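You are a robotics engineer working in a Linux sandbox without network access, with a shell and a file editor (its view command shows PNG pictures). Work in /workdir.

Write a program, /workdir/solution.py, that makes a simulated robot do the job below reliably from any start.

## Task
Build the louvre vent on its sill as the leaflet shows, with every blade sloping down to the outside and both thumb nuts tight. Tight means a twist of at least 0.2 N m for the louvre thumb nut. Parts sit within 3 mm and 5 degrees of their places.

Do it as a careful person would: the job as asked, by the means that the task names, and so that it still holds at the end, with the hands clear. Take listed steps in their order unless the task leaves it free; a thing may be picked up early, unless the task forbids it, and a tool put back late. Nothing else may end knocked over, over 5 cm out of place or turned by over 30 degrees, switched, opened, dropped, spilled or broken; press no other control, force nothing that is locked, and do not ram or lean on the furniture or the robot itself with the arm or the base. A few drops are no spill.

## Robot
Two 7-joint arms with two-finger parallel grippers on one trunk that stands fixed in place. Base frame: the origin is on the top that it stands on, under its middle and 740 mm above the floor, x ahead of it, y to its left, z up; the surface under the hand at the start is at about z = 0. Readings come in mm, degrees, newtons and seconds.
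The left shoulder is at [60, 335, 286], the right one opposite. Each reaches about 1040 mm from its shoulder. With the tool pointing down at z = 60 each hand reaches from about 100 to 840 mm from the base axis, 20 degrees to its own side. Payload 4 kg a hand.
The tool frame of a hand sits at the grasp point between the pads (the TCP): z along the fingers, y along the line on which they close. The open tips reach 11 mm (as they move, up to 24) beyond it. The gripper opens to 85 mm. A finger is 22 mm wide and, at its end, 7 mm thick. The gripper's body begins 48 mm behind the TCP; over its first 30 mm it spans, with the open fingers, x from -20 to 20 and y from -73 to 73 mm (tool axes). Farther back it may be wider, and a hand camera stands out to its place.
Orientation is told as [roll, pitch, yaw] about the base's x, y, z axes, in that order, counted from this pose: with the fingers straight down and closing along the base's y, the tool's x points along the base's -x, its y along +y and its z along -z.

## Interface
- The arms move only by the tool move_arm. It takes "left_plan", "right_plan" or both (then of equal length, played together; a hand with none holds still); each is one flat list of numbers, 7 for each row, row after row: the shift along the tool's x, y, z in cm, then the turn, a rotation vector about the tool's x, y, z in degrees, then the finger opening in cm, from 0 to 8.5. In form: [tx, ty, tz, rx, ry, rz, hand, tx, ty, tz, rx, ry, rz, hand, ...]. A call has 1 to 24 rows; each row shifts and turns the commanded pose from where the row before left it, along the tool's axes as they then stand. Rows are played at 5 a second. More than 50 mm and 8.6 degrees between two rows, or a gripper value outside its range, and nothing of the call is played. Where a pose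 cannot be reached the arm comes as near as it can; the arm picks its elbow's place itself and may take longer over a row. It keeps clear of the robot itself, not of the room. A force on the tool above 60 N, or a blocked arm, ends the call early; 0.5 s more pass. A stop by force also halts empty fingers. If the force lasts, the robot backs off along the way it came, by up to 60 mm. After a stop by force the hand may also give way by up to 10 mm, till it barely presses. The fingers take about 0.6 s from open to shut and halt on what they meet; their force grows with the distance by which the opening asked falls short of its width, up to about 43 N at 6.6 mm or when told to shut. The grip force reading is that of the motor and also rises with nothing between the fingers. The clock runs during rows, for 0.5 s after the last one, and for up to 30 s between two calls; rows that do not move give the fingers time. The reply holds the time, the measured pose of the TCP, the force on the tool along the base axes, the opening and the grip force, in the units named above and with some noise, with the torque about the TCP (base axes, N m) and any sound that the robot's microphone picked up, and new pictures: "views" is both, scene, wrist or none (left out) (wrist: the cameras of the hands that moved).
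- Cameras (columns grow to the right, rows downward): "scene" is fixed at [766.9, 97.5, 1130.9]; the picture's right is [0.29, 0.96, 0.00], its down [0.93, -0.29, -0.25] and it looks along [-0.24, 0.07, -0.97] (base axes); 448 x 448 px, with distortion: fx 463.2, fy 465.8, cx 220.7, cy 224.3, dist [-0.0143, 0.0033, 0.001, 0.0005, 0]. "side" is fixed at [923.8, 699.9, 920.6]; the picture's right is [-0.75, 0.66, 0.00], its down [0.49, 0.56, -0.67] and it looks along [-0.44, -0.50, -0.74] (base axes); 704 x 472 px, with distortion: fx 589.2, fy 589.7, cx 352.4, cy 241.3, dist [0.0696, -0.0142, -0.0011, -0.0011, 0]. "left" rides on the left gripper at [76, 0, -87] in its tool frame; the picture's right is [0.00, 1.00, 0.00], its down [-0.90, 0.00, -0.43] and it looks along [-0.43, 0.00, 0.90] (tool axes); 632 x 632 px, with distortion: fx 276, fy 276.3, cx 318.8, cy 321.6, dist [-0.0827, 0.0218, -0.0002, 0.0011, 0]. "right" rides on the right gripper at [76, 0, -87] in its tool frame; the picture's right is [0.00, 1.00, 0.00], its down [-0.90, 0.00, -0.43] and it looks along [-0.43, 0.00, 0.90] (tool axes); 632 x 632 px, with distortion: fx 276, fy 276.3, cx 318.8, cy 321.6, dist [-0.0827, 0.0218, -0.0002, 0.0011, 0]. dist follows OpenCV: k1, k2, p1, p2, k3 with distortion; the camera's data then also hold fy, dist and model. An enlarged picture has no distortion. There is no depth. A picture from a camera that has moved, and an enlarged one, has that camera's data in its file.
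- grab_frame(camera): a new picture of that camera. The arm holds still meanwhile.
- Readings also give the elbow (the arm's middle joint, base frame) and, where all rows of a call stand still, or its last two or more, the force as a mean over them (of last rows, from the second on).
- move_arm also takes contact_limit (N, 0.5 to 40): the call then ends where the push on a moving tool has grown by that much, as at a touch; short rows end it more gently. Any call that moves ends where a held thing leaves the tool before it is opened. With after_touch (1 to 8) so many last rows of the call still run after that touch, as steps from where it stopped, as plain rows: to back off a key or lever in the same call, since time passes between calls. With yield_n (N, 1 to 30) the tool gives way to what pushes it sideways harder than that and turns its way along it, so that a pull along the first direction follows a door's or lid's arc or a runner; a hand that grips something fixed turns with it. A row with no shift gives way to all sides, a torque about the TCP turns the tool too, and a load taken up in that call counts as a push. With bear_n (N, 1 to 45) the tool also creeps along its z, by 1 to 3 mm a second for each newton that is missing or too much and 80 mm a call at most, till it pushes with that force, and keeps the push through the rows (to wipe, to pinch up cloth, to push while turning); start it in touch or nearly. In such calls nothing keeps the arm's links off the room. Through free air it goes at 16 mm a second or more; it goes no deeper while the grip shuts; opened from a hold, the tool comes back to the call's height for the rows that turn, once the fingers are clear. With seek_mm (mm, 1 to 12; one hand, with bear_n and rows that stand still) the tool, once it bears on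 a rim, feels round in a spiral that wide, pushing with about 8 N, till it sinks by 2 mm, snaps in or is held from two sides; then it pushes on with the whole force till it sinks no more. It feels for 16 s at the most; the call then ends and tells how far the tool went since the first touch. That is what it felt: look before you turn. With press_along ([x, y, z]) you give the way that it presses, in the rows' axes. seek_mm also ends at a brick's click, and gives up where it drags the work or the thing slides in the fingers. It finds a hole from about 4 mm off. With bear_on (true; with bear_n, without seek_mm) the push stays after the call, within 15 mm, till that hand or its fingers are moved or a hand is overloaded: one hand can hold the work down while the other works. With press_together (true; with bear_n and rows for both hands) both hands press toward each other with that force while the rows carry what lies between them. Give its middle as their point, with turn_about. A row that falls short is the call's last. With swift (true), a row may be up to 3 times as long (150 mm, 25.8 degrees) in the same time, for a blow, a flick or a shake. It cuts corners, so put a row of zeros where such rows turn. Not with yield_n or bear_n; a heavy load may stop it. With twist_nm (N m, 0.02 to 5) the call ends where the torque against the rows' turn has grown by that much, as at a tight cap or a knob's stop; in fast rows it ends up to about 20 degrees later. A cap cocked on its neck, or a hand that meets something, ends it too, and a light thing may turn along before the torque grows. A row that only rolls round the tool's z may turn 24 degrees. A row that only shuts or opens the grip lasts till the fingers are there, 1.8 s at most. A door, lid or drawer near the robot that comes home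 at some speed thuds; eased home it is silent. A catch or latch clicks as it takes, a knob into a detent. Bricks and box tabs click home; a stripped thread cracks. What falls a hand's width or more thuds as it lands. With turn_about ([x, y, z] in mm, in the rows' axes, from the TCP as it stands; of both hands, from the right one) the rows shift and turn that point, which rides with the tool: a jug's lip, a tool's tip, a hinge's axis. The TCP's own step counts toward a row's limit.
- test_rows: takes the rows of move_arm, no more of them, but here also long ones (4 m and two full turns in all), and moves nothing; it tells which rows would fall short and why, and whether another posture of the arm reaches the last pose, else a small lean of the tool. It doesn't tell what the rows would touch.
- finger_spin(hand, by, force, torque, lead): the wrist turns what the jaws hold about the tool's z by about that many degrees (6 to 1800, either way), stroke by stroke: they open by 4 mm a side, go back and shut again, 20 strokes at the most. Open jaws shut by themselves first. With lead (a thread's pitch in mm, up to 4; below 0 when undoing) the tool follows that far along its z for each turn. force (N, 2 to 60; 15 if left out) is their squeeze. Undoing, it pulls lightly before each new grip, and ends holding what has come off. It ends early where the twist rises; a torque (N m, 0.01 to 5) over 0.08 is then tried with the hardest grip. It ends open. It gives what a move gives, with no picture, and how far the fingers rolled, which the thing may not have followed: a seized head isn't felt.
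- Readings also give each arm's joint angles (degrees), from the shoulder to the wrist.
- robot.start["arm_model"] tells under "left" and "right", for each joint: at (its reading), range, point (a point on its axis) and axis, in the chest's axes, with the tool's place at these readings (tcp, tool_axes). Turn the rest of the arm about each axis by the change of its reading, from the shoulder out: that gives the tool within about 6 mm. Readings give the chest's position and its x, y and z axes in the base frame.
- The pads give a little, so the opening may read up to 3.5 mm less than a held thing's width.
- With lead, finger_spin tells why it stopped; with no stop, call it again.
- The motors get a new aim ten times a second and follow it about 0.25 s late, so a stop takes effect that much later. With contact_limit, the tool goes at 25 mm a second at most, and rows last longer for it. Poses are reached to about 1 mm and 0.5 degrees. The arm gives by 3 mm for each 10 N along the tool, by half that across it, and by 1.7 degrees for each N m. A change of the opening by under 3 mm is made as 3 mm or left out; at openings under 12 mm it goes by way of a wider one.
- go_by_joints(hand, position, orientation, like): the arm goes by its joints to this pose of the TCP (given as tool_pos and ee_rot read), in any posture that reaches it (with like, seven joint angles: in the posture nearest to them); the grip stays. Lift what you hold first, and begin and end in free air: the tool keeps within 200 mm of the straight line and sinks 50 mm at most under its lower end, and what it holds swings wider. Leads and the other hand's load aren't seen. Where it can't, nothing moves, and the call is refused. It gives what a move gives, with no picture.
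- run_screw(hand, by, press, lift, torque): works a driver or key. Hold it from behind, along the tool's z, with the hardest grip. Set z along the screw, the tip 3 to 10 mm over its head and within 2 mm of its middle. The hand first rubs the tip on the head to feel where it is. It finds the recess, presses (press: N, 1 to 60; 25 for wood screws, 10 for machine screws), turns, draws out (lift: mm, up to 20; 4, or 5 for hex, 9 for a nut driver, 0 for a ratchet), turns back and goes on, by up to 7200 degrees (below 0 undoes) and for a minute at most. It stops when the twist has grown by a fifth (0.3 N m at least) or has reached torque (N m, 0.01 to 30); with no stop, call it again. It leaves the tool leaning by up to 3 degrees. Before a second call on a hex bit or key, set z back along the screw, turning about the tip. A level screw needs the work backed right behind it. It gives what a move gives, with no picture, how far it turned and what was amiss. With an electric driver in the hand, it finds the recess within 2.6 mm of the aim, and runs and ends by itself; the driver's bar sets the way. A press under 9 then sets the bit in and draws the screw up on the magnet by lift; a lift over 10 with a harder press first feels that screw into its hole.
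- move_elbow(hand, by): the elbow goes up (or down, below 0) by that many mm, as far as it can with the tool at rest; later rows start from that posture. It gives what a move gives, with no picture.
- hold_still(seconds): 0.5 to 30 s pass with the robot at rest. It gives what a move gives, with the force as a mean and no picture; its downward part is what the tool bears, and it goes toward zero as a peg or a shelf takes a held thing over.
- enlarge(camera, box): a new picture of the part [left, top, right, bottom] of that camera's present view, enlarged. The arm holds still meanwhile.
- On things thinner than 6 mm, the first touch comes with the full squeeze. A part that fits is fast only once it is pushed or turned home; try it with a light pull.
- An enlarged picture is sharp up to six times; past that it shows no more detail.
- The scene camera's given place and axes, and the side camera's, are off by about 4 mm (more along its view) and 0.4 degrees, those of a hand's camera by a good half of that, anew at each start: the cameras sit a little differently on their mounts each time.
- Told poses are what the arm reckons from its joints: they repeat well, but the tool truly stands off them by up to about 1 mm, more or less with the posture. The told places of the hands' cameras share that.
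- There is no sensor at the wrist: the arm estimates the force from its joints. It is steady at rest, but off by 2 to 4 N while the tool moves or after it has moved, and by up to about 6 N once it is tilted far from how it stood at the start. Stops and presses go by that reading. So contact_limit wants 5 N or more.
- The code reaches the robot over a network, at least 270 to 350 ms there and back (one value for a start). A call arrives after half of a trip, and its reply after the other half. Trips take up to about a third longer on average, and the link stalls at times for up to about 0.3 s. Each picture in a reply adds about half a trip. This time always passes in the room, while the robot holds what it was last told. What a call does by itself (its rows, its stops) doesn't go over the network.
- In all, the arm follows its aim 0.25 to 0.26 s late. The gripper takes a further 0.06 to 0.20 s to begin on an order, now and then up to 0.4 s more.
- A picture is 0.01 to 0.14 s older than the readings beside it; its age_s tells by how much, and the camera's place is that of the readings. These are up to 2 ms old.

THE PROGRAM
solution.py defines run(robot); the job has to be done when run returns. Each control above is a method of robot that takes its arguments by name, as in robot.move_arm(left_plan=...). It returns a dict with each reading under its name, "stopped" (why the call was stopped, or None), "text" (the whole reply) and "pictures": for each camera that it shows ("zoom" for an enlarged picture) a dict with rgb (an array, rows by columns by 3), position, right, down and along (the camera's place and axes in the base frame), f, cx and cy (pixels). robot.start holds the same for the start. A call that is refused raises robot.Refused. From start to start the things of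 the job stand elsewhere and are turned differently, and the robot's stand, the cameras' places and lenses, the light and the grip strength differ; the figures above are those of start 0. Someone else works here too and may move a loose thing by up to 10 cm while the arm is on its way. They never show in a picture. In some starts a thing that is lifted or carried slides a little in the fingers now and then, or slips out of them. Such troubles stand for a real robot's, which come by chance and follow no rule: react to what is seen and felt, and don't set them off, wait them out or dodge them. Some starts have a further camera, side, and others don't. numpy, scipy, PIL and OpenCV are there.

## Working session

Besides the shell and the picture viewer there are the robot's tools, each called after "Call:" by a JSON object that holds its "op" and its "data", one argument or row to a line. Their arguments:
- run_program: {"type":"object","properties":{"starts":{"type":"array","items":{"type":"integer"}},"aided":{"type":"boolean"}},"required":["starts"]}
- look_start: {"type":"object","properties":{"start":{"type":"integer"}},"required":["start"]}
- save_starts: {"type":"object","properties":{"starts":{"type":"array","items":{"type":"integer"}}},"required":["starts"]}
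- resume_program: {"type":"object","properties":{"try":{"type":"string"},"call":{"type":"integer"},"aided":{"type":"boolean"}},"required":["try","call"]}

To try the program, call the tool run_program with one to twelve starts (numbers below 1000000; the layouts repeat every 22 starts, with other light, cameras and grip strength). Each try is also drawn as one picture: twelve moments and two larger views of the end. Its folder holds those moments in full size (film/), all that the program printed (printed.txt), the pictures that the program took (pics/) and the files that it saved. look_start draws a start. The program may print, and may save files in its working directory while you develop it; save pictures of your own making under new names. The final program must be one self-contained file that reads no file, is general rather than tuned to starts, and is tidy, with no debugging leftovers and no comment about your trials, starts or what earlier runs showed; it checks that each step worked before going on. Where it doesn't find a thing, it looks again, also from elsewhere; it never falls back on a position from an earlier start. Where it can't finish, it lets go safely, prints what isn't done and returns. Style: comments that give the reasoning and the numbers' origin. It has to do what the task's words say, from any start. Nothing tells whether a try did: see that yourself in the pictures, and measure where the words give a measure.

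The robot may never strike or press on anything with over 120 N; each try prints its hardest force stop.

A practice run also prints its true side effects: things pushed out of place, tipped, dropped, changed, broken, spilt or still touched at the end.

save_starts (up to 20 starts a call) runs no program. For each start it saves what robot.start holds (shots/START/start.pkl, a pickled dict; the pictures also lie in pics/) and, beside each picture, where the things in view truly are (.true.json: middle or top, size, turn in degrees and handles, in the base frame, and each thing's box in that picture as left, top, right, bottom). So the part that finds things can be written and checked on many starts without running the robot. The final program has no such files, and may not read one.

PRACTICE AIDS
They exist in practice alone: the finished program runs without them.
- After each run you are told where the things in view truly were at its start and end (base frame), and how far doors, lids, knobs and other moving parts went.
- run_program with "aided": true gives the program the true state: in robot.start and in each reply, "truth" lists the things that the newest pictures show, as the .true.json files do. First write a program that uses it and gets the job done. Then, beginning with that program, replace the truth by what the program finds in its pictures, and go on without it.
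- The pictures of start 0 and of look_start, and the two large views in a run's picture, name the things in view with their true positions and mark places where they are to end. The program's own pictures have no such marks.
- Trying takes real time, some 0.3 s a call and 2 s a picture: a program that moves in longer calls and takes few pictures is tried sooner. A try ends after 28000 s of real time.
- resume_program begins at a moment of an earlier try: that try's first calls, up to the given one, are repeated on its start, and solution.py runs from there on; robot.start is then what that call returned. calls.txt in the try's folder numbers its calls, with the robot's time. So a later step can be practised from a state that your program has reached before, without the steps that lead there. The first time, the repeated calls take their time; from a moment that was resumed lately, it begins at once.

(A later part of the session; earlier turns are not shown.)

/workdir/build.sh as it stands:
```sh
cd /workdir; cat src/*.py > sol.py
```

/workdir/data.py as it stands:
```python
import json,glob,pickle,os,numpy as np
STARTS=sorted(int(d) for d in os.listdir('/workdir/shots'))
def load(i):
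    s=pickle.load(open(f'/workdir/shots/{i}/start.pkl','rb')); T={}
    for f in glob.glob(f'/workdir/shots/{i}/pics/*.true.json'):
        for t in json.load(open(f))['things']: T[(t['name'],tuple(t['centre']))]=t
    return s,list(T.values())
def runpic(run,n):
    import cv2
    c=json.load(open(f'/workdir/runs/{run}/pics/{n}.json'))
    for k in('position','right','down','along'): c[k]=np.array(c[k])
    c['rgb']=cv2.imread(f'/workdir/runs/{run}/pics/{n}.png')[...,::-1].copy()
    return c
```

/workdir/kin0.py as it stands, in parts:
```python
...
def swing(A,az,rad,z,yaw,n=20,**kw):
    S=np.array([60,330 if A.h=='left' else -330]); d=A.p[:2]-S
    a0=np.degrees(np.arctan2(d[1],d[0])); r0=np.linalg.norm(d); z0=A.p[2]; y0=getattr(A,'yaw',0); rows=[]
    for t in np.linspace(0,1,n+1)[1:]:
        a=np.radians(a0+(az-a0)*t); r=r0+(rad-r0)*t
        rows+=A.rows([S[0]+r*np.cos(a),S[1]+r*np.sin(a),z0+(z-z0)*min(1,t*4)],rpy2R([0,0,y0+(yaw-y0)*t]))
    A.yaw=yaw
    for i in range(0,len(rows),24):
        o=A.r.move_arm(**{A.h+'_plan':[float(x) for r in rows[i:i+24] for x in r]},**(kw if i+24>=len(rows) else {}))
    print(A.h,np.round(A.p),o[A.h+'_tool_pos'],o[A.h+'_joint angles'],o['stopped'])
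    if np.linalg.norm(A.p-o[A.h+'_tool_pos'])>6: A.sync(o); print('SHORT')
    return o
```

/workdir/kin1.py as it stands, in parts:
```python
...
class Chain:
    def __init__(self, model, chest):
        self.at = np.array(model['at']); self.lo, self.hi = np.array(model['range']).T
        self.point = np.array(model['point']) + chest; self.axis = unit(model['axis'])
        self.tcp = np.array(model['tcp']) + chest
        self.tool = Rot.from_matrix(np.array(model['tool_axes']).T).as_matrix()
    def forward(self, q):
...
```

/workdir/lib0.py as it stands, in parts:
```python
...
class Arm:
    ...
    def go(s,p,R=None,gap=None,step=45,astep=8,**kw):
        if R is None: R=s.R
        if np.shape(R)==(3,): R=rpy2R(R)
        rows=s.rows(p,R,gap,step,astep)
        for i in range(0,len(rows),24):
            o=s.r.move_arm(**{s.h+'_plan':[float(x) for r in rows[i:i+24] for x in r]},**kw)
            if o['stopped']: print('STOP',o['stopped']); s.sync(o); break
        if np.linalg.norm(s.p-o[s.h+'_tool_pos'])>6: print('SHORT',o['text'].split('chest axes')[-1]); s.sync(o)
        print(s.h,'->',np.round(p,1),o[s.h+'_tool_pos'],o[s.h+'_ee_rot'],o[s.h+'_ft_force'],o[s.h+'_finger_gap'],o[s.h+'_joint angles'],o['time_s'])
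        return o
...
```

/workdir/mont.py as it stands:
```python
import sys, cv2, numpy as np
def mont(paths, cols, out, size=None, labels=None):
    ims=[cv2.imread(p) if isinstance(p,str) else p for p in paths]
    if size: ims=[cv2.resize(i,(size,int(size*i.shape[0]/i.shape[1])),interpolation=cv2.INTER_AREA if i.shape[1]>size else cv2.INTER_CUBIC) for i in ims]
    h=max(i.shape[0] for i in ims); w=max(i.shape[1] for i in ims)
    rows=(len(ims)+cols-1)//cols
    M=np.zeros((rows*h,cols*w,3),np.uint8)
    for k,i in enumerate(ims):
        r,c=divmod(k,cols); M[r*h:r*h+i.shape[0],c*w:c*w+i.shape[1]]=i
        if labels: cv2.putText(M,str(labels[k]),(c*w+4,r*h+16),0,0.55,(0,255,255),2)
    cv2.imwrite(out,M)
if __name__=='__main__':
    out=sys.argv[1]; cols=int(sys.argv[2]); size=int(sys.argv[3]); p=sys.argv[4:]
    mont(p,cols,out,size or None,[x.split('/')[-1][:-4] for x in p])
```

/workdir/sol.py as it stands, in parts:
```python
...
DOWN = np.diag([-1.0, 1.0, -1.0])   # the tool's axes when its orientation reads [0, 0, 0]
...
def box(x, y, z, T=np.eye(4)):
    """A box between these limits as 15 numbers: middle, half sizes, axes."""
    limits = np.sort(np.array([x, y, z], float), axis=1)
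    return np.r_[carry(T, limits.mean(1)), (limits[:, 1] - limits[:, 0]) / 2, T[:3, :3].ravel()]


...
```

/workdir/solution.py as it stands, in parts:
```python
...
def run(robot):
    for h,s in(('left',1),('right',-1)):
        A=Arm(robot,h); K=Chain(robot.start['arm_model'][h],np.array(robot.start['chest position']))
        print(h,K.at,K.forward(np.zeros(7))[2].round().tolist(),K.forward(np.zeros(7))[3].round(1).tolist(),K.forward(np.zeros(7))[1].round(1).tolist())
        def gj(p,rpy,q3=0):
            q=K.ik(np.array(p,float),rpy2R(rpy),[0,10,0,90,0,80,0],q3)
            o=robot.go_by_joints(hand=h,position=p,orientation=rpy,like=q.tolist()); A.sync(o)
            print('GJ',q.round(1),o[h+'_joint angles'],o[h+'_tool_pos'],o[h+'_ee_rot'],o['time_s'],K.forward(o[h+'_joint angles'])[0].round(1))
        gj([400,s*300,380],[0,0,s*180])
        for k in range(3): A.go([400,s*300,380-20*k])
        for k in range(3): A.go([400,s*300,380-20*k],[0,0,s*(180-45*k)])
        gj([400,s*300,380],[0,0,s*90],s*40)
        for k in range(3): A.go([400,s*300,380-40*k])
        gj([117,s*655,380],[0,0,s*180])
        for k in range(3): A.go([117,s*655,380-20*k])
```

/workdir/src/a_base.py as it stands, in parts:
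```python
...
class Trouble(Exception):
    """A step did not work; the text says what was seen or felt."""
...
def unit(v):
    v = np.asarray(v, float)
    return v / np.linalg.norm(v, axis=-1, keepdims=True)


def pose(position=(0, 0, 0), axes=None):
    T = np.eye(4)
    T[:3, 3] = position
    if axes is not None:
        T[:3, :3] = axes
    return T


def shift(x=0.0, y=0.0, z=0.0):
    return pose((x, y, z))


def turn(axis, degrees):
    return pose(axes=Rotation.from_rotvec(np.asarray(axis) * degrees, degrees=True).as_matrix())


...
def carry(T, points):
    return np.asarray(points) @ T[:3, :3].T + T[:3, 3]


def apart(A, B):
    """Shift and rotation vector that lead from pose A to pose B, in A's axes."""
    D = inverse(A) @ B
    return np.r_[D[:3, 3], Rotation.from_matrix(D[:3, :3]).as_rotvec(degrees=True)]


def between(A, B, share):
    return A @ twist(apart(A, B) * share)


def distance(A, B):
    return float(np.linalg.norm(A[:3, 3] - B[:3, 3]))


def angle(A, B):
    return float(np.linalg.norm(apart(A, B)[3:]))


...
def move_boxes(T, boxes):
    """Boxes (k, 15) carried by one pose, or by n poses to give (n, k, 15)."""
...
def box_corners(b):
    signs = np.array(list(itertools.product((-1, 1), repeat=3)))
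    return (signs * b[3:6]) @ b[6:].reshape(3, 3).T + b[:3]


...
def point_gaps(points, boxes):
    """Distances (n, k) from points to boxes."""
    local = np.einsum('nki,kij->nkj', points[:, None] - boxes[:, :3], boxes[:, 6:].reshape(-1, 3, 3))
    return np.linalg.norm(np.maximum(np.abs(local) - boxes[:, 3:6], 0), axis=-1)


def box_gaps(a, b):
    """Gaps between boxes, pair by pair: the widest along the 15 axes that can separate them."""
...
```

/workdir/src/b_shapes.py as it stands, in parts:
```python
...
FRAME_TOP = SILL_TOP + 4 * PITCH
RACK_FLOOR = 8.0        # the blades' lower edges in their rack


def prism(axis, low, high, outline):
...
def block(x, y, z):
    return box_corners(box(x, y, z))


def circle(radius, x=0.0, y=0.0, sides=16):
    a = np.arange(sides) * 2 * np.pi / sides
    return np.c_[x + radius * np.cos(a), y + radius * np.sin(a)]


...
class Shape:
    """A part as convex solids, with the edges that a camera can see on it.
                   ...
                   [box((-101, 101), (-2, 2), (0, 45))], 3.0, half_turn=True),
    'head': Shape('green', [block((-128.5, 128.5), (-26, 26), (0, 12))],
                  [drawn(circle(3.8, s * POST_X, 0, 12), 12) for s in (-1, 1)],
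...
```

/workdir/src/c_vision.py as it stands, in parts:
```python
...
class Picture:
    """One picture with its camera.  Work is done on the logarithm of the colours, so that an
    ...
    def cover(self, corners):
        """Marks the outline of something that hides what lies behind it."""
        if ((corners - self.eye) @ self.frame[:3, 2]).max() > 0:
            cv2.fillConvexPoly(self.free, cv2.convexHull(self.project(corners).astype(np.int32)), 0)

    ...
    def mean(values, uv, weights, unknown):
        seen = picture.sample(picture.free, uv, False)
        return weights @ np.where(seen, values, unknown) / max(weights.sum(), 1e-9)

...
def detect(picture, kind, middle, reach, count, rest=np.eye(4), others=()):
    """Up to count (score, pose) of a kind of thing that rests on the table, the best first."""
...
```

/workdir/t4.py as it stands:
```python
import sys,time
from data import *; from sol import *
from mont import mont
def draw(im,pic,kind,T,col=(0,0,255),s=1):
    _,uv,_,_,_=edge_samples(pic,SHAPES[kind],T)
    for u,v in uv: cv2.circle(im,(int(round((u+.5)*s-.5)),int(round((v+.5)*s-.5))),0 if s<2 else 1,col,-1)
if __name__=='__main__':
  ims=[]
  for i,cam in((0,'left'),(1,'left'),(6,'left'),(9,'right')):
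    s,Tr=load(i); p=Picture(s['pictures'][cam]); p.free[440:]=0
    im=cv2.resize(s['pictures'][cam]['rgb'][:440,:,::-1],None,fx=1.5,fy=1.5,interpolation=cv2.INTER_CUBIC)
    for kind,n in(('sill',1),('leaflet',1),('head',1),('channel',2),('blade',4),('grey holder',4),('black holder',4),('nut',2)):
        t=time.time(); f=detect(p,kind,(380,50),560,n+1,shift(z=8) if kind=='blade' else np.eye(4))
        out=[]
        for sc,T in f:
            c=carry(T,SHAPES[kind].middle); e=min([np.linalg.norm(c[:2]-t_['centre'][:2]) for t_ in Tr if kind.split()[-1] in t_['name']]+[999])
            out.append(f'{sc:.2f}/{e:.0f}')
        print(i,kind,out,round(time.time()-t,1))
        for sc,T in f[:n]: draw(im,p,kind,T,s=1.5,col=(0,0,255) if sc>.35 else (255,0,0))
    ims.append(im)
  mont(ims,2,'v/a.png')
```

View /workdir/v/a.png

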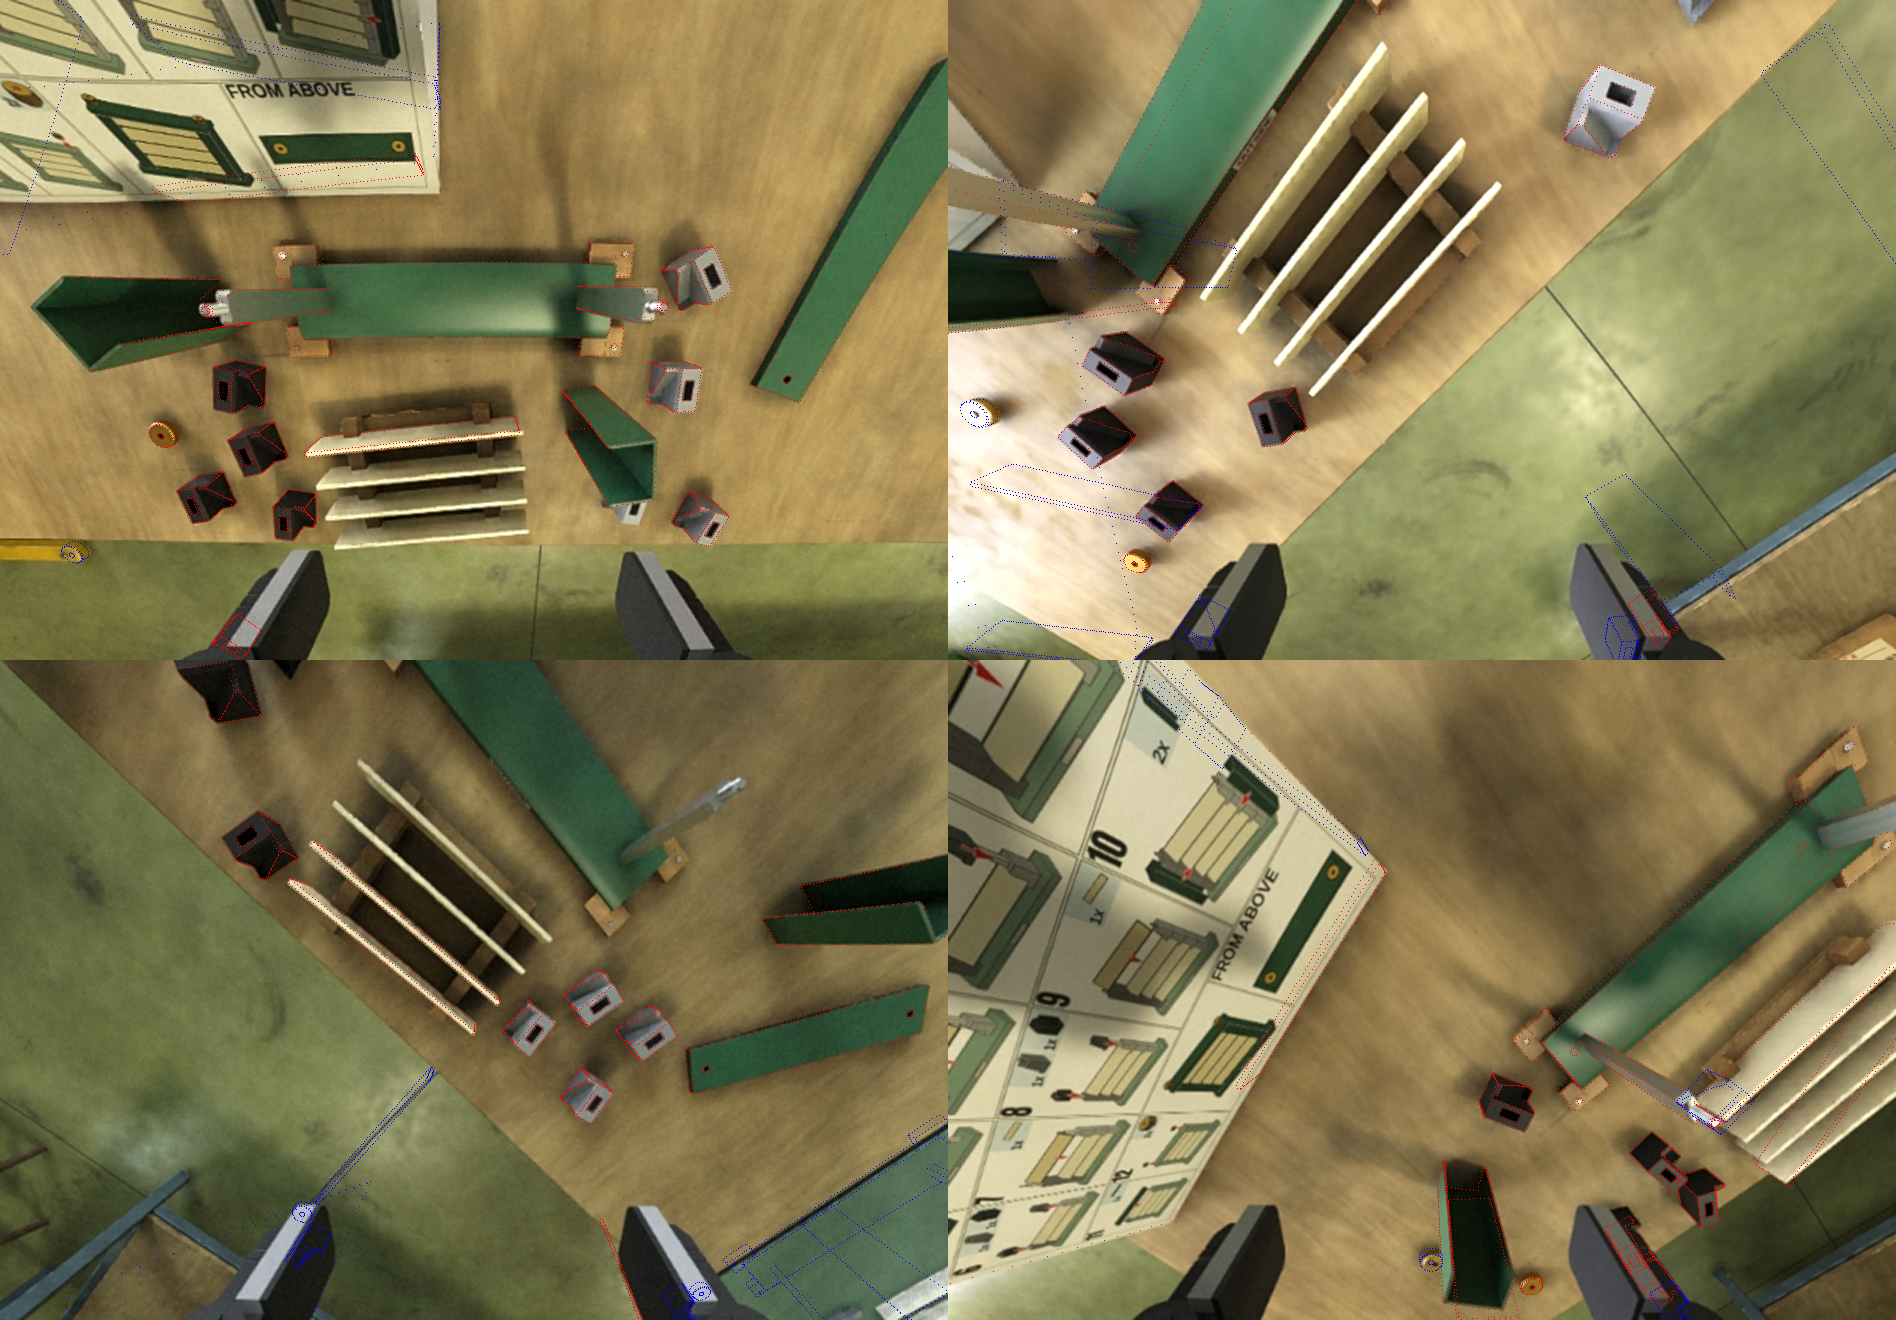

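```bash
cd /workdir; cat > src/d_arm.py <<'EOF'
# ----------------------------------------------------------------------------------------- arms

CEILING = 205.0     # nothing on the table but the leaflet stands higher than the studs
CAMERA = pose((76, 0, -87), np.array([Y, unit((-0.902, 0, -0.432)), unit((-0.432, 0, 0.902))]).T)
# The pole in the robot's middle with its clamp, and the arms' bases (measured in pictures).
POLE = np.array([box((-20, 20), (-20, 20), (0, 1200)), box((-46, 46), (-46, 46), (0, 130))])
BASES = np.array([box((14, 106), (s * 284, s * 376), (0, 300)) for s in (1, -1)])


def tip_reach(gap):
    """How far the finger tips stand beyond the TCP: they swing on links 57 mm long."""
    return np.sqrt(57.15 ** 2 - (gap / 2 - 5.4) ** 2) - 32.6


def hand_boxes(gap):
    """The gripper in its tool frame, measured in pictures of it from the side."""
    tip, half = tip_reach(gap), gap / 2
    boxes = [box((-19, 19), (-63 - gap / 8, 63 + gap / 8), (-103, -49)),    # palm and links
             box((-54, -30), (-18, 18), (-122, -85)),                       # the box opposite the camera
             box((-13, 13), (-14, 14), (-26, 0), CAMERA @ turn(Z, 90)),     # the camera
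             box((35, 80), (-44, 44), (-168, -138))]                        # the housing above it
    for s in (-1, 1):
        boxes += [box((-11, 11), (s * half, s * (half + 12)), (tip - 40, tip)),
                  box((-15, 15), (s * half, s * (half + 32)), (tip - 62, tip - 40)),
                  box((-19, 19), (s * max(half - 10, 0), s * (half + 42)), (-52, min(tip - 60, -39)))]
    return np.array(boxes)


def hand_clearance(poses, boxes, obstacles, floor=0.0, most=40.0):
    """The least gap, up to most, between boxes that ride on the tool and the obstacles or the floor."""
    moved = move_boxes(poses, boxes)
    lowest = moved[..., 2] - (np.abs(moved[..., 12:15]) * moved[..., 3:6]).sum(-1)
    least = np.minimum(lowest.min(1) - floor, most)
    flat = moved.reshape(-1, 15)
    if len(obstacles):
        i, k = np.nonzero(point_gaps(flat[:, :3], obstacles) < most + np.linalg.norm(flat[:, 3:6], axis=1)[:, None])
        if len(i):
            np.minimum.at(least, i // len(boxes), box_gaps(flat[i], obstacles[k]))
    return least


class Chain:
    """One arm's kinematics, from the model that the robot gives.  Works on rows of joint angles."""

    def __init__(self, model, chest):
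        self.at = np.array(model['at'], float)
        self.low, self.high = np.array(model['range'], float).T
        self.point = carry(chest, model['point'])
        self.axis = unit(model['axis']) @ chest[:3, :3].T
        self.tool = chest @ pose(model['tcp'], Rotation.from_matrix(np.array(model['tool_axes']).T).as_matrix())
        # With all joints at zero the arm stands straight up; its axes are then along z, y, z, ...
        tool, points, axes = (a[0] for a in self.forward(np.zeros((1, 7))))
        self.sign = np.sign(axes[np.arange(7), [2, 1, 2, 1, 2, 1, 2]])
        self.upright = tool[:3, :3].round()
        self.shoulder = np.r_[points[0, :2], points[1, 2]]
        self.upper, self.fore, self.hand = np.diff([points[1, 2], points[3, 2], points[5, 2], tool[2, 3]])

    def forward(self, q):
        """Tool poses, and each joint's point and axis."""
        n = len(q)
        turns = Rotation.from_rotvec(((q - self.at)[..., None] * self.axis).reshape(-1, 3), degrees=True)
        turns = turns.as_matrix().reshape(n, 7, 3, 3)
        T = np.tile(np.eye(4), (n, 1, 1))
        points, axes = np.zeros((2, n, 7, 3))
        for j in range(7):
            points[:, j] = T[:, :3, :3] @ self.point[j] + T[:, :3, 3]
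            axes[:, j] = T[:, :3, :3] @ self.axis[j]
            T[:, :3, :3] = T[:, :3, :3] @ turns[:, j]
            T[:, :3, 3] = points[:, j] - T[:, :3, :3] @ self.point[j]
        return T @ self.tool, points, axes

    def follow(self, q, goals, rounds=3):
        """Least joint motion from q to the goal poses, as the arm itself does it, and what is left over."""
        for k in range(rounds + 1):
            T, points, axes = self.forward(q)
            miss = np.c_[(goals[:, :3, 3] - T[:, :3, 3]) / 300,
                         Rotation.from_matrix(goals[:, :3, :3] @ T[:, :3, :3].swapaxes(1, 2)).as_rotvec()]
            if k == rounds:
                return q, 300 * np.linalg.norm(miss, axis=1)
            J = np.concatenate([np.cross(axes, T[:, None, :3, 3] - points) / 300, axes], 2)
            step = J @ np.linalg.solve(J.swapaxes(1, 2) @ J + 4e-4 * np.eye(6), miss[..., None])
            q = q + np.degrees(step[..., 0]).clip(-25, 25)

    def postures(self, goals, swivel):
        """Joint angles for the goal poses with the elbow swung out of the upright by swivel degrees."""
        def about(axis, a):
            return Rotation.from_rotvec(a[:, None] * axis).as_matrix()

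        wrist = goals[:, :3, 3] - self.hand * goals[:, :3, 2] - self.shoulder
        far = np.linalg.norm(wrist, axis=1).clip(150, self.upper + self.fore - 1)[:, None]
        line = unit(wrist)
        side = unit(np.cross(Z, line) + 1e-9)
        a = np.radians(swivel)[:, None]
        ahead = (self.upper ** 2 - self.fore ** 2 + far ** 2) / (2 * far)
        elbow = ahead * line + np.sqrt(np.maximum(self.upper ** 2 - ahead ** 2, 0)) * (
            np.cos(a) * np.cross(line, side) + np.sin(a) * side)
        back = np.where((elbow[:, :2] * wrist[:, :2]).sum(1) < 0, -1, 1)
        q1 = np.arctan2(back * elbow[:, 1], back * elbow[:, 0])
        q2 = back * np.arccos(unit(elbow)[:, 2])
        R = about(Z, q1) @ about(Y, q2)
        fore = (unit(far * line - elbow)[:, None] @ R)[:, 0]
        q3, q4 = np.arctan2(fore[:, 1], fore[:, 0]), np.arccos(fore[:, 2].clip(-1, 1))
        M = (R @ about(Z, q3) @ about(Y, q4)).swapaxes(1, 2) @ goals[:, :3, :3] @ self.upright.T
        bend = np.where(M[:, 0, 2] < -0.3 * np.abs(M[:, 1, 2]), -1, 1)
        q5, q7 = np.arctan2(bend * M[:, 1, 2], bend * M[:, 0, 2]), np.arctan2(bend * M[:, 2, 1], -bend * M[:, 2, 0])
        q6 = bend * np.arccos(M[:, 2, 2].clip(-1, 1))
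        return self.follow(np.degrees(np.c_[q1, q2, q3, q4, q5, q6, q7]) * self.sign, goals, 5)

    def spare(self, q):
        """Degrees left to the nearest joint limit; a nearly straight elbow counts as one."""
        return np.minimum(np.minimum(q - self.low, self.high - q).min(-1), (q[..., 3] - 12) / 2)

    def balls(self, q):
        """Tool poses, and the links as balls: middles (n, k, 3) and radii; upper arm first."""
        T, points, _ = self.forward(q)
        ends = (points[:, 1], points[:, 3], points[:, 5], T[:, :3, 3] - 128 * T[:, :3, 2])
        middles, radii = [], []
        for a, b, n, radius, joint in zip(ends, ends[1:], (7, 7, 7), (48, 44, 41), (60, 50, 44)):
            middles += [a + (b - a) * k / n for k in range(1, n + 1)]
            radii += [radius] * (n - 1) + [joint]
        return T, np.stack(middles, 1), np.array(radii, float)


class Arm:
    """One arm: where it is, where it was told to be, and its moves."""

    def __init__(self, robot, name):
        start = robot.start
        self.robot, self.name, self.side = robot, name, 1 if name == 'left' else -1
        self.chain = Chain(start['arm_model'][name], pose(start['chest position'], np.array(start['chest axes']).T))
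        self.fix = np.eye(4)    # from the camera's told pose to its true one
        self.wood = None        # the table's colour in this camera
        self.load = np.zeros((0, 15))   # what it holds, as boxes in the tool frame
        self.read(start)
        self.aim, self.opening = self.tool, 85.0

    def read(self, reply):
        def get(key):
            return np.array(reply[f'{self.name}_{key}'], float)

        self.tool = pose(get('tool_pos'), Rotation.from_euler('xyz', get('ee_rot'), degrees=True).as_matrix() @ DOWN)
        self.q, self.force, self.moment = get('joint angles'), get('ft_force'), get('moment')
        self.gap = float(get('finger_gap'))
        return reply

    def boxes(self):
        """The arm as an obstacle for the other one."""
        T, middles, radii = self.chain.balls(self.q[None])
        links = [box(*(m[:, None] + [-r, r])) for m, r in zip(middles[0], radii + 10)]
        return np.r_[links, move_boxes(T[0], np.r_[hand_boxes(self.gap), self.load])]

    def link_clearance(self, q, obstacles, floor=0.0):
        """Tool poses, and the least gap between the links and the obstacles, the floor, the arm's
        own base or the room behind the robot, of which nothing is known."""
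        T, middles, radii = self.chain.balls(q)
        flat = middles.reshape(-1, 3)
        own = BASES[[0 if self.side > 0 else 1]]
        gaps = point_gaps(flat, obstacles).min(1).reshape(len(q), -1) - radii
        gaps[:, 9:] = np.minimum(gaps, point_gaps(flat, own).reshape(len(q), -1) - radii)[:, 9:]
        gaps = np.minimum(gaps, np.minimum(middles[..., 2] - floor, middles[..., 0] + 330) - radii)
        folded = np.linalg.norm(middles[:, -1, None] - middles[:, :4], axis=-1).min(1) - 130
        return T, np.minimum(gaps.min(1), folded)

    def rows(self, goals, opening, step):
        rows, at = [], self.aim
        for goal in goals:
            n = int(max(1, np.ceil(distance(at, goal) / step), np.ceil(angle(at, goal) / min(8.0, step / 4))))
            for a, b in itertools.pairwise([between(at, goal, k / n) for k in range(n + 1)]):
                rows.append(np.r_[apart(a, b) * [0.1, 0.1, 0.1, 1, 1, 1], opening / 10])
            at = goal
        return rows

    def move(self, *goals, opening=None, step=30.0, rest=0, **options):
        """Straight moves through the goal poses, then rest rows standing still.  Gives why the
        move was stopped, or None."""
        self.opening = self.opening if opening is None else opening
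        rows = self.rows(goals, self.opening, step) + [np.r_[np.zeros(6), self.opening / 10]] * rest
        goal = goals[-1] if goals else self.aim
        for k in range(0, len(rows), 24):
            plan = [float(v) for v in np.concatenate(rows[k:k + 24])]
            self.reply = self.read(self.robot.move_arm(**{f'{self.name}_plan': plan}, **options))
            if self.reply['stopped']:
                self.aim = self.tool
                return self.reply['stopped']
        # An arm that falls short carries on from where it is, not from what it was told.
        short = distance(self.tool, goal) > 8 or angle(self.tool, goal) > 3
        self.aim = self.tool if short else goal
        return 'the arm fell short' if short else None

    def go_by_joints(self, q):
        goal = self.chain.forward(q[None])[0][0]
        self.reply = self.read(self.robot.go_by_joints(
            hand=self.name, position=goal[:3, 3].tolist(), like=q.tolist(),
            orientation=Rotation.from_matrix(goal[:3, :3] @ DOWN).as_euler('xyz', degrees=True).tolist()))
        self.aim = self.tool
        if self.reply['stopped'] or distance(self.tool, goal) > 10:
            raise Trouble(f'the {self.name} arm was stopped on its way: {self.reply["stopped"]}')


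def line_of(goals, n):
    """n + 1 poses along the straight moves through the goals, the goals among them."""
    each = max(1, n // max(len(goals) - 1, 1))
    poses = [between(a, b, k / each) for a, b in itertools.pairwise(goals) for k in range(each)]
    return np.array(poses + [goals[-1]] * (n + 1 - len(poses)))


SWIVELS = np.array([0.0, -15, 15, -30, 30, -50, 50])


def best_postures(arm, paths, obstacles):
    """For each path of tool poses (p, n, 4, 4) the best posture to begin it in, and its merit:
    1 with 20 degrees left at every joint and 30 mm round the links, 0 or less if it cannot be done."""
    goals = np.repeat(paths, len(SWIVELS), 0)
    swivel = np.tile(SWIVELS, len(paths))
    first, miss = arm.chain.postures(goals[:, 0], swivel)
    merit = np.ones(len(goals))
    alive = np.arange(len(goals))
    q, moved = first, np.zeros(len(goals))
    for k in range(paths.shape[1]):
        if k:
            was = q
            q, miss = arm.chain.follow(q, goals[alive, k])
            moved = np.abs(q - was).max(1)
        gap = arm.link_clearance(q, obstacles)[1]
        # Wrist joints that have to swing far for a short step are near a singular posture.
        now = np.min([(arm.chain.spare(q) - 3) / 17, (gap - 4) / 26, (45 - moved) / 30, np.where(miss < 1, 1, -1)], 0)
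        merit[alive] = np.minimum(merit[alive], now)
        q, alive = q[now > 0], alive[now > 0]
        if not len(alive):
            break
    merit = np.where(merit > 0, merit * (1 - np.abs(swivel) / 400), merit).reshape(len(paths), -1)
    best = merit.argmax(1)
    return first.reshape(len(paths), -1, 7)[np.arange(len(paths)), best], merit.max(1)


def route(arm, goal, obstacles, random, floor=CEILING, margin=25.0):
    """Postures that lead to the goal posture through free air above the floor height."""
    boxes = np.r_[hand_boxes(arm.gap), arm.load]
    tall = obstacles[[box_corners(b)[:, 2].max() > floor for b in obstacles]]
    around = np.r_[tall, BASES]

    def gaps(q):
        T, links = arm.link_clearance(q, tall, floor)
        upright = np.where(T[:, 2, 2] < -0.3, 99, -99)   # what is held is not swung about
        return np.min([links, hand_clearance(T, boxes, around, floor), upright], 0)

    ends = np.array([arm.q, goal])
    at_ends = gaps(ends)

    def steps(a, b):
        return np.linspace(a, b, int(np.abs(b - a).max() / 3) + 2)

    def free(a, b):
        # Near an end that is itself close to something, the margin may be that small.
        q = steps(a, b)
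        need = (at_ends - 1.5 + 0.5 * np.abs(q[:, None] - ends).max(2)).min(1)
        return (gaps(q) > np.minimum(need, margin)).all()

    def raised(q, by):
        T = arm.chain.forward(q[None])[0]
        return arm.chain.follow(q[None], shift(z=by) @ T)[0][0].clip(arm.chain.low + 3, arm.chain.high - 3)

    def tree_search():
        trees = [[(arm.q, None)], [(goal, None)]]
        for k in range(1500):
            target = raised(ends[0] + random.random() * (ends[1] - ends[0]), 80)
            target = (target + random.normal(0, 10 + k / 25, 7)).clip(arm.chain.low + 6, arm.chain.high - 6)
            linked = []
            for tree in trees:
                near = int(np.argmin([np.linalg.norm((q - target)[:6]) for q, _ in tree]))
                for share in (1, 0.4, 0.15):
                    q = tree[near][0] + share * (target - tree[near][0])
                    if free(tree[near][0], q):
                        tree.append((q, near))
                        linked.append(share == 1)
                        break
            if linked == [True, True]:
                halves = [[], []]
                for tree, half in zip(trees, halves):
                    node = len(tree) - 1
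                    while node is not None:
                        half.append(tree[node][0])
                        node = tree[node][1]
                return halves[0][::-1] + halves[1][1:]
        raise Trouble(f'no free way for the {arm.name} arm')

    simple = [[arm.q, goal]] + [[arm.q, raised(ends.mean(0), h), goal] for h in (50, 100, 170)]
    simple += [[arm.q, raised(arm.q, h), raised(goal, h), goal] for h in (50, 100, 170)]
    way = next((w for w in simple if all(free(a, b) for a, b in itertools.pairwise(w))), None) or tree_search()
    short = [way[0]]
    while len(way) > 1:
        k = next(k for k in range(len(way) - 1, 0, -1) if k == 1 or free(way[0], way[k]))
        way = way[k:]
        short.append(way[0])

    def pieces(a, b):
        # go_by_joints takes only ways that keep within 200 mm of straight and sink 50 mm at most.
        p = arm.chain.forward(np.linspace(a, b, 9))[0][:, :3, 3]
        bulge = np.linalg.norm(p - np.linspace(p[0], p[-1], 9), axis=1).max()
        if bulge < 140 and p[:, 2].min() > min(p[0, 2], p[-1, 2]) - 30:
            return [b]
        return pieces(a, (a + b) / 2) + pieces((a + b) / 2, b)

    return [q for a, b in itertools.pairwise(short) for q in pieces(a, b)]


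EOF
python3 - <<'EOF'
import re
p='/workdir/src/b_shapes.py'; s=open(p).read()
s=s.replace("""    'head': Shape(""","""    'rack': Shape('cream', [block((-101, 101), (y - 2, y + 2), (RACK_FLOOR, RACK_FLOOR + 45)) for y in SLOTS], [],
                  [box((-80, 80), (-75, 75), (0, 25))], 5.0, half_turn=True),
    'head': Shape(""")
s=s.replace("RACK_FLOOR = 8.0        # the blades' lower edges in their rack\n","RACK_FLOOR = 8.0        # the blades' lower edges in their rack\nSLOTS = (-52.5, -17.5, 17.5, 52.5)\n")
open(p,'w').write(s)
EOF
sh build.sh
cat > t5.py <<'EOF'
import sys,time
from data import *; from sol import *
from t4 import draw
from mont import mont
class Fake:
    def __init__(s,st): s.start=st
def mask(p,arms,own=None):
    for a in arms:
        for b in move_boxes(a.tool,hand_boxes(a.gap)[[0,4,5,6,7,8,9]] if a is own else hand_boxes(a.gap)): p.cover(box_corners(b))
        if a is not own:
            _,m,r=a.chain.balls(a.q[None])
            for c,rr in zip(m[0],r): p.cover(c+rr*np.c_[circle(1),np.zeros(16)]@p.frame[:3,:3].T)
    for b in np.r_[BASES,[box((-20,20),(-20,20),(z,z+100)) for z in range(0,800,100)],POLE[1:]]:
        if ((box_corners(b)-p.eye)@p.frame[:3,2]).min()>20: p.cover(box_corners(b))
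if __name__=='__main__':
  out={}
  for i in range(22):
    s,Tr=load(i); arms=[Arm(Fake(s),h) for h in('left','right')]
    best={}
    for cam in('scene','side','left','right'):
        p=Picture(s['pictures'][cam]); mask(p,arms,{'left':arms[0],'right':arms[1]}.get(cam))
        for kind in('sill','leaflet','rack'):
            f=detect(p,kind,(350,0),500,1)
            if f: best.setdefault(kind,[]).append((f[0][0],cam,f[0][1]))
    print(i,end=' ')
    for k,v in best.items():
        v.sort(key=lambda x:-x[0]); print(k,' '.join(f'{c[:2]}{sc:.2f}/{distance(T,v[0][2]):.0f}/{angle(T,v[0][2]):.0f}' for sc,c,T in v),end=' | ')
    print()
    out[i]={k:v[0][2] for k,v in best.items()}
  pickle.dump(out,open('fixed.pkl','wb'))
EOF
time python3 t5.py
```

```text
0 sill le0.45/0/0 ri0.43/3/1 si0.38/7/0 sc0.33/6/0 | leaflet le0.31/0/0 sc0.29/104/55 ri0.23/162/9 si0.19/472/113 | rack le0.33/0/0 ri0.20/476/73 si0.14/620/81 sc0.13/697/21 | 
1 sill si0.44/0/0 ri0.40/3/0 le0.37/4/0 sc0.28/11/1 | leaflet ri0.41/0/0 sc0.35/98/179 si0.30/73/1 le0.25/211/127 | rack ri0.59/0/0 si0.21/415/39 sc0.17/367/119 le0.10/532/107 | 
2 sill si0.39/0/0 ri0.38/3/1 le0.36/2/1 sc0.31/10/1 | leaflet ri0.39/0/0 si0.27/200/118 sc0.25/58/16 le0.16/728/112 | rack sc0.61/0/0 ri0.26/400/13 si0.24/435/43 le0.15/655/127 | 
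3 sill le0.46/0/0 si0.44/7/0 ri0.39/7/1 sc0.22/58/173 | leaflet sc0.30/0/0 si0.27/124/118 le0.25/254/75 ri0.24/182/109 | rack ri0.31/0/0 sc0.22/74/3 si0.19/188/35 le0.16/95/97 | 
4 sill ri0.47/0/0 si0.45/3/0 le0.42/2/0 sc0.28/11/1 | leaflet ri0.43/0/0 sc0.41/58/175 si0.26/290/102 le0.23/183/175 | rack le0.75/0/0 ri0.47/5/1 sc0.26/440/3 si0.21/464/35 | 
5 sill si0.48/0/0 ri0.44/7/0 sc0.28/16/180 le0.13/585/175 | leaflet sc0.38/0/0 ri0.36/36/178 si0.30/208/179 le0.22/133/31 | rack le0.75/0/0 sc0.25/442/2 ri0.21/459/25 si0.16/486/24 | 
6 sill sc0.29/0/0 si0.26/575/134 le0.21/73/1 | leaflet si0.34/0/0 sc0.27/1038/63 ri0.23/555/178 le0.17/538/36 | rack le0.82/0/0 si0.20/457/18 sc0.12/494/66 ri0.09/394/80 | 
7 sill si0.39/0/0 sc0.23/4/2 le0.21/656/88 ri0.14/796/1 | leaflet sc0.33/0/0 si0.30/333/19 le0.15/774/91 ri0.14/723/37 | rack le0.75/0/0 sc0.24/405/24 si0.22/472/33 ri0.21/505/10 | 
8 sill si0.46/0/0 le0.44/7/0 ri0.44/9/0 sc0.21/363/82 | leaflet sc0.35/0/0 ri0.28/76/179 si0.23/156/67 le0.19/226/48 | rack le0.79/0/0 ri0.25/489/12 sc0.12/587/5 si0.10/461/87 | 
9 sill le0.46/0/0 si0.45/8/0 ri0.45/2/0 sc0.26/10/0 | leaflet ri0.39/0/0 si0.39/5/0 sc0.26/708/65 le0.17/800/46 | rack sc0.70/0/0 ri0.27/31/18 si0.19/591/13 le0.12/571/31 | 
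10 sill si0.49/0/0 le0.47/5/0 ri0.44/2/0 sc0.21/15/4 | leaflet ri0.38/0/0 si0.29/106/11 sc0.28/69/165 le0.26/167/167 | rack ri0.65/0/0 si0.18/680/58 le0.18/472/123 sc0.03/373/94 | 
11 sill le0.43/0/0 ri0.42/4/1 si0.42/3/1 sc0.36/9/1 | leaflet sc0.30/0/0 si0.29/273/107 ri0.25/143/42 le0.25/471/148 | rack le0.76/0/0 sc0.24/374/0 si0.20/394/3 ri0.18/410/103 | 
12 sill le0.46/0/0 si0.39/10/1 ri0.34/14/0 sc0.28/18/1 | leaflet si0.31/0/0 sc0.27/336/76 le0.22/576/77 ri0.21/481/111 | rack si0.28/0/0 sc0.21/66/7 le0.14/538/70 ri0.11/722/71 | 
13 sill le0.45/0/0 si0.38/3/1 ri0.23/348/179 sc0.22/404/98 | leaflet si0.42/0/0 ri0.36/9/1 le0.27/100/153 sc0.26/275/93 | rack ri0.31/0/0 sc0.17/101/27 si0.17/74/106 le0.16/257/120 | 
14 sill si0.45/0/0 ri0.40/5/1 le0.40/4/0 sc0.33/14/1 | leaflet ri0.24/0/0 si0.24/149/2 le0.23/226/156 sc0.20/107/3 | rack sc0.72/0/0 ri0.55/9/1 le0.16/541/120 si0.16/471/18 | 
15 sill ri0.40/0/0 si0.37/13/1 sc0.33/8/0 le0.14/584/173 | leaflet si0.29/0/0 ri0.26/50/3 sc0.23/99/150 le0.20/337/18 | rack sc0.74/0/0 ri0.49/7/1 si0.20/519/2 le0.12/488/91 | 
16 sill si0.45/0/0 ri0.41/5/1 le0.37/3/1 sc0.27/6/179 | leaflet ri0.42/0/0 sc0.38/96/174 si0.29/170/4 le0.22/271/29 | rack ri0.26/0/0 sc0.18/109/86 si0.14/881/66 le0.13/456/91 | 
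17 sill si0.46/0/0 le0.42/2/0 ri0.42/13/0 sc0.31/7/0 | leaflet sc0.38/0/0 ri0.32/526/15 si0.27/46/6 le0.20/234/150 | rack sc0.77/0/0 ri0.64/4/1 si0.19/737/97 le0.11/614/95 | 
18 sill le0.49/0/0 ri0.44/8/179 si0.39/6/0 sc0.34/6/0 | leaflet sc0.36/0/0 ri0.28/18/179 si0.27/23/178 le0.21/300/158 | rack le0.73/0/0 sc0.64/12/1 ri0.58/9/1 si0.26/427/19 | 
19 sill si0.46/0/0 le0.44/5/0 ri0.37/4/0 sc0.31/9/1 | leaflet si0.25/0/0 ri0.23/31/3 le0.21/134/161 sc0.19/202/167 | rack sc0.53/0/0 ri0.21/427/16 le0.19/323/131 si0.17/371/135 | 
20 sill le0.43/0/0 si0.35/10/1 ri0.32/2/0 sc0.23/14/1 | leaflet ri0.36/0/0 si0.22/89/113 sc0.19/102/21 le0.18/338/29 | rack ri0.23/0/0 le0.18/307/147 si0.16/848/11 sc0.10/1046/120 | 
21 sill ri0.45/0/0 si0.45/11/1 le0.44/1/0 sc0.17/98/178 | leaflet ri0.35/0/0 sc0.25/83/178 le0.24/173/142 si0.23/627/138 | rack ri0.62/0/0 sc0.19/422/83 le0.15/509/124 si0.13/283/5 | 
real	1m53.290s
user	1m52.547s
sys	0m0.797s
```

```bash
cd /workdir && ls && cat build.sh && wc -l src/*.py
```

```text
build.sh
data.py
fixed.pkl
kin0.py
kin1.py
lib0.py
mont.py
pics
runs
shots
sol.py
solution.py
src
start0
t1.py
t2.py
t3.py
t4.py
t5.py
tri.py
v
cd /workdir; cat src/*.py > sol.py
  139 src/a_base.py
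  139 src/b_shapes.py
  260 src/c_vision.py
  306 src/d_arm.py
  844 total
```

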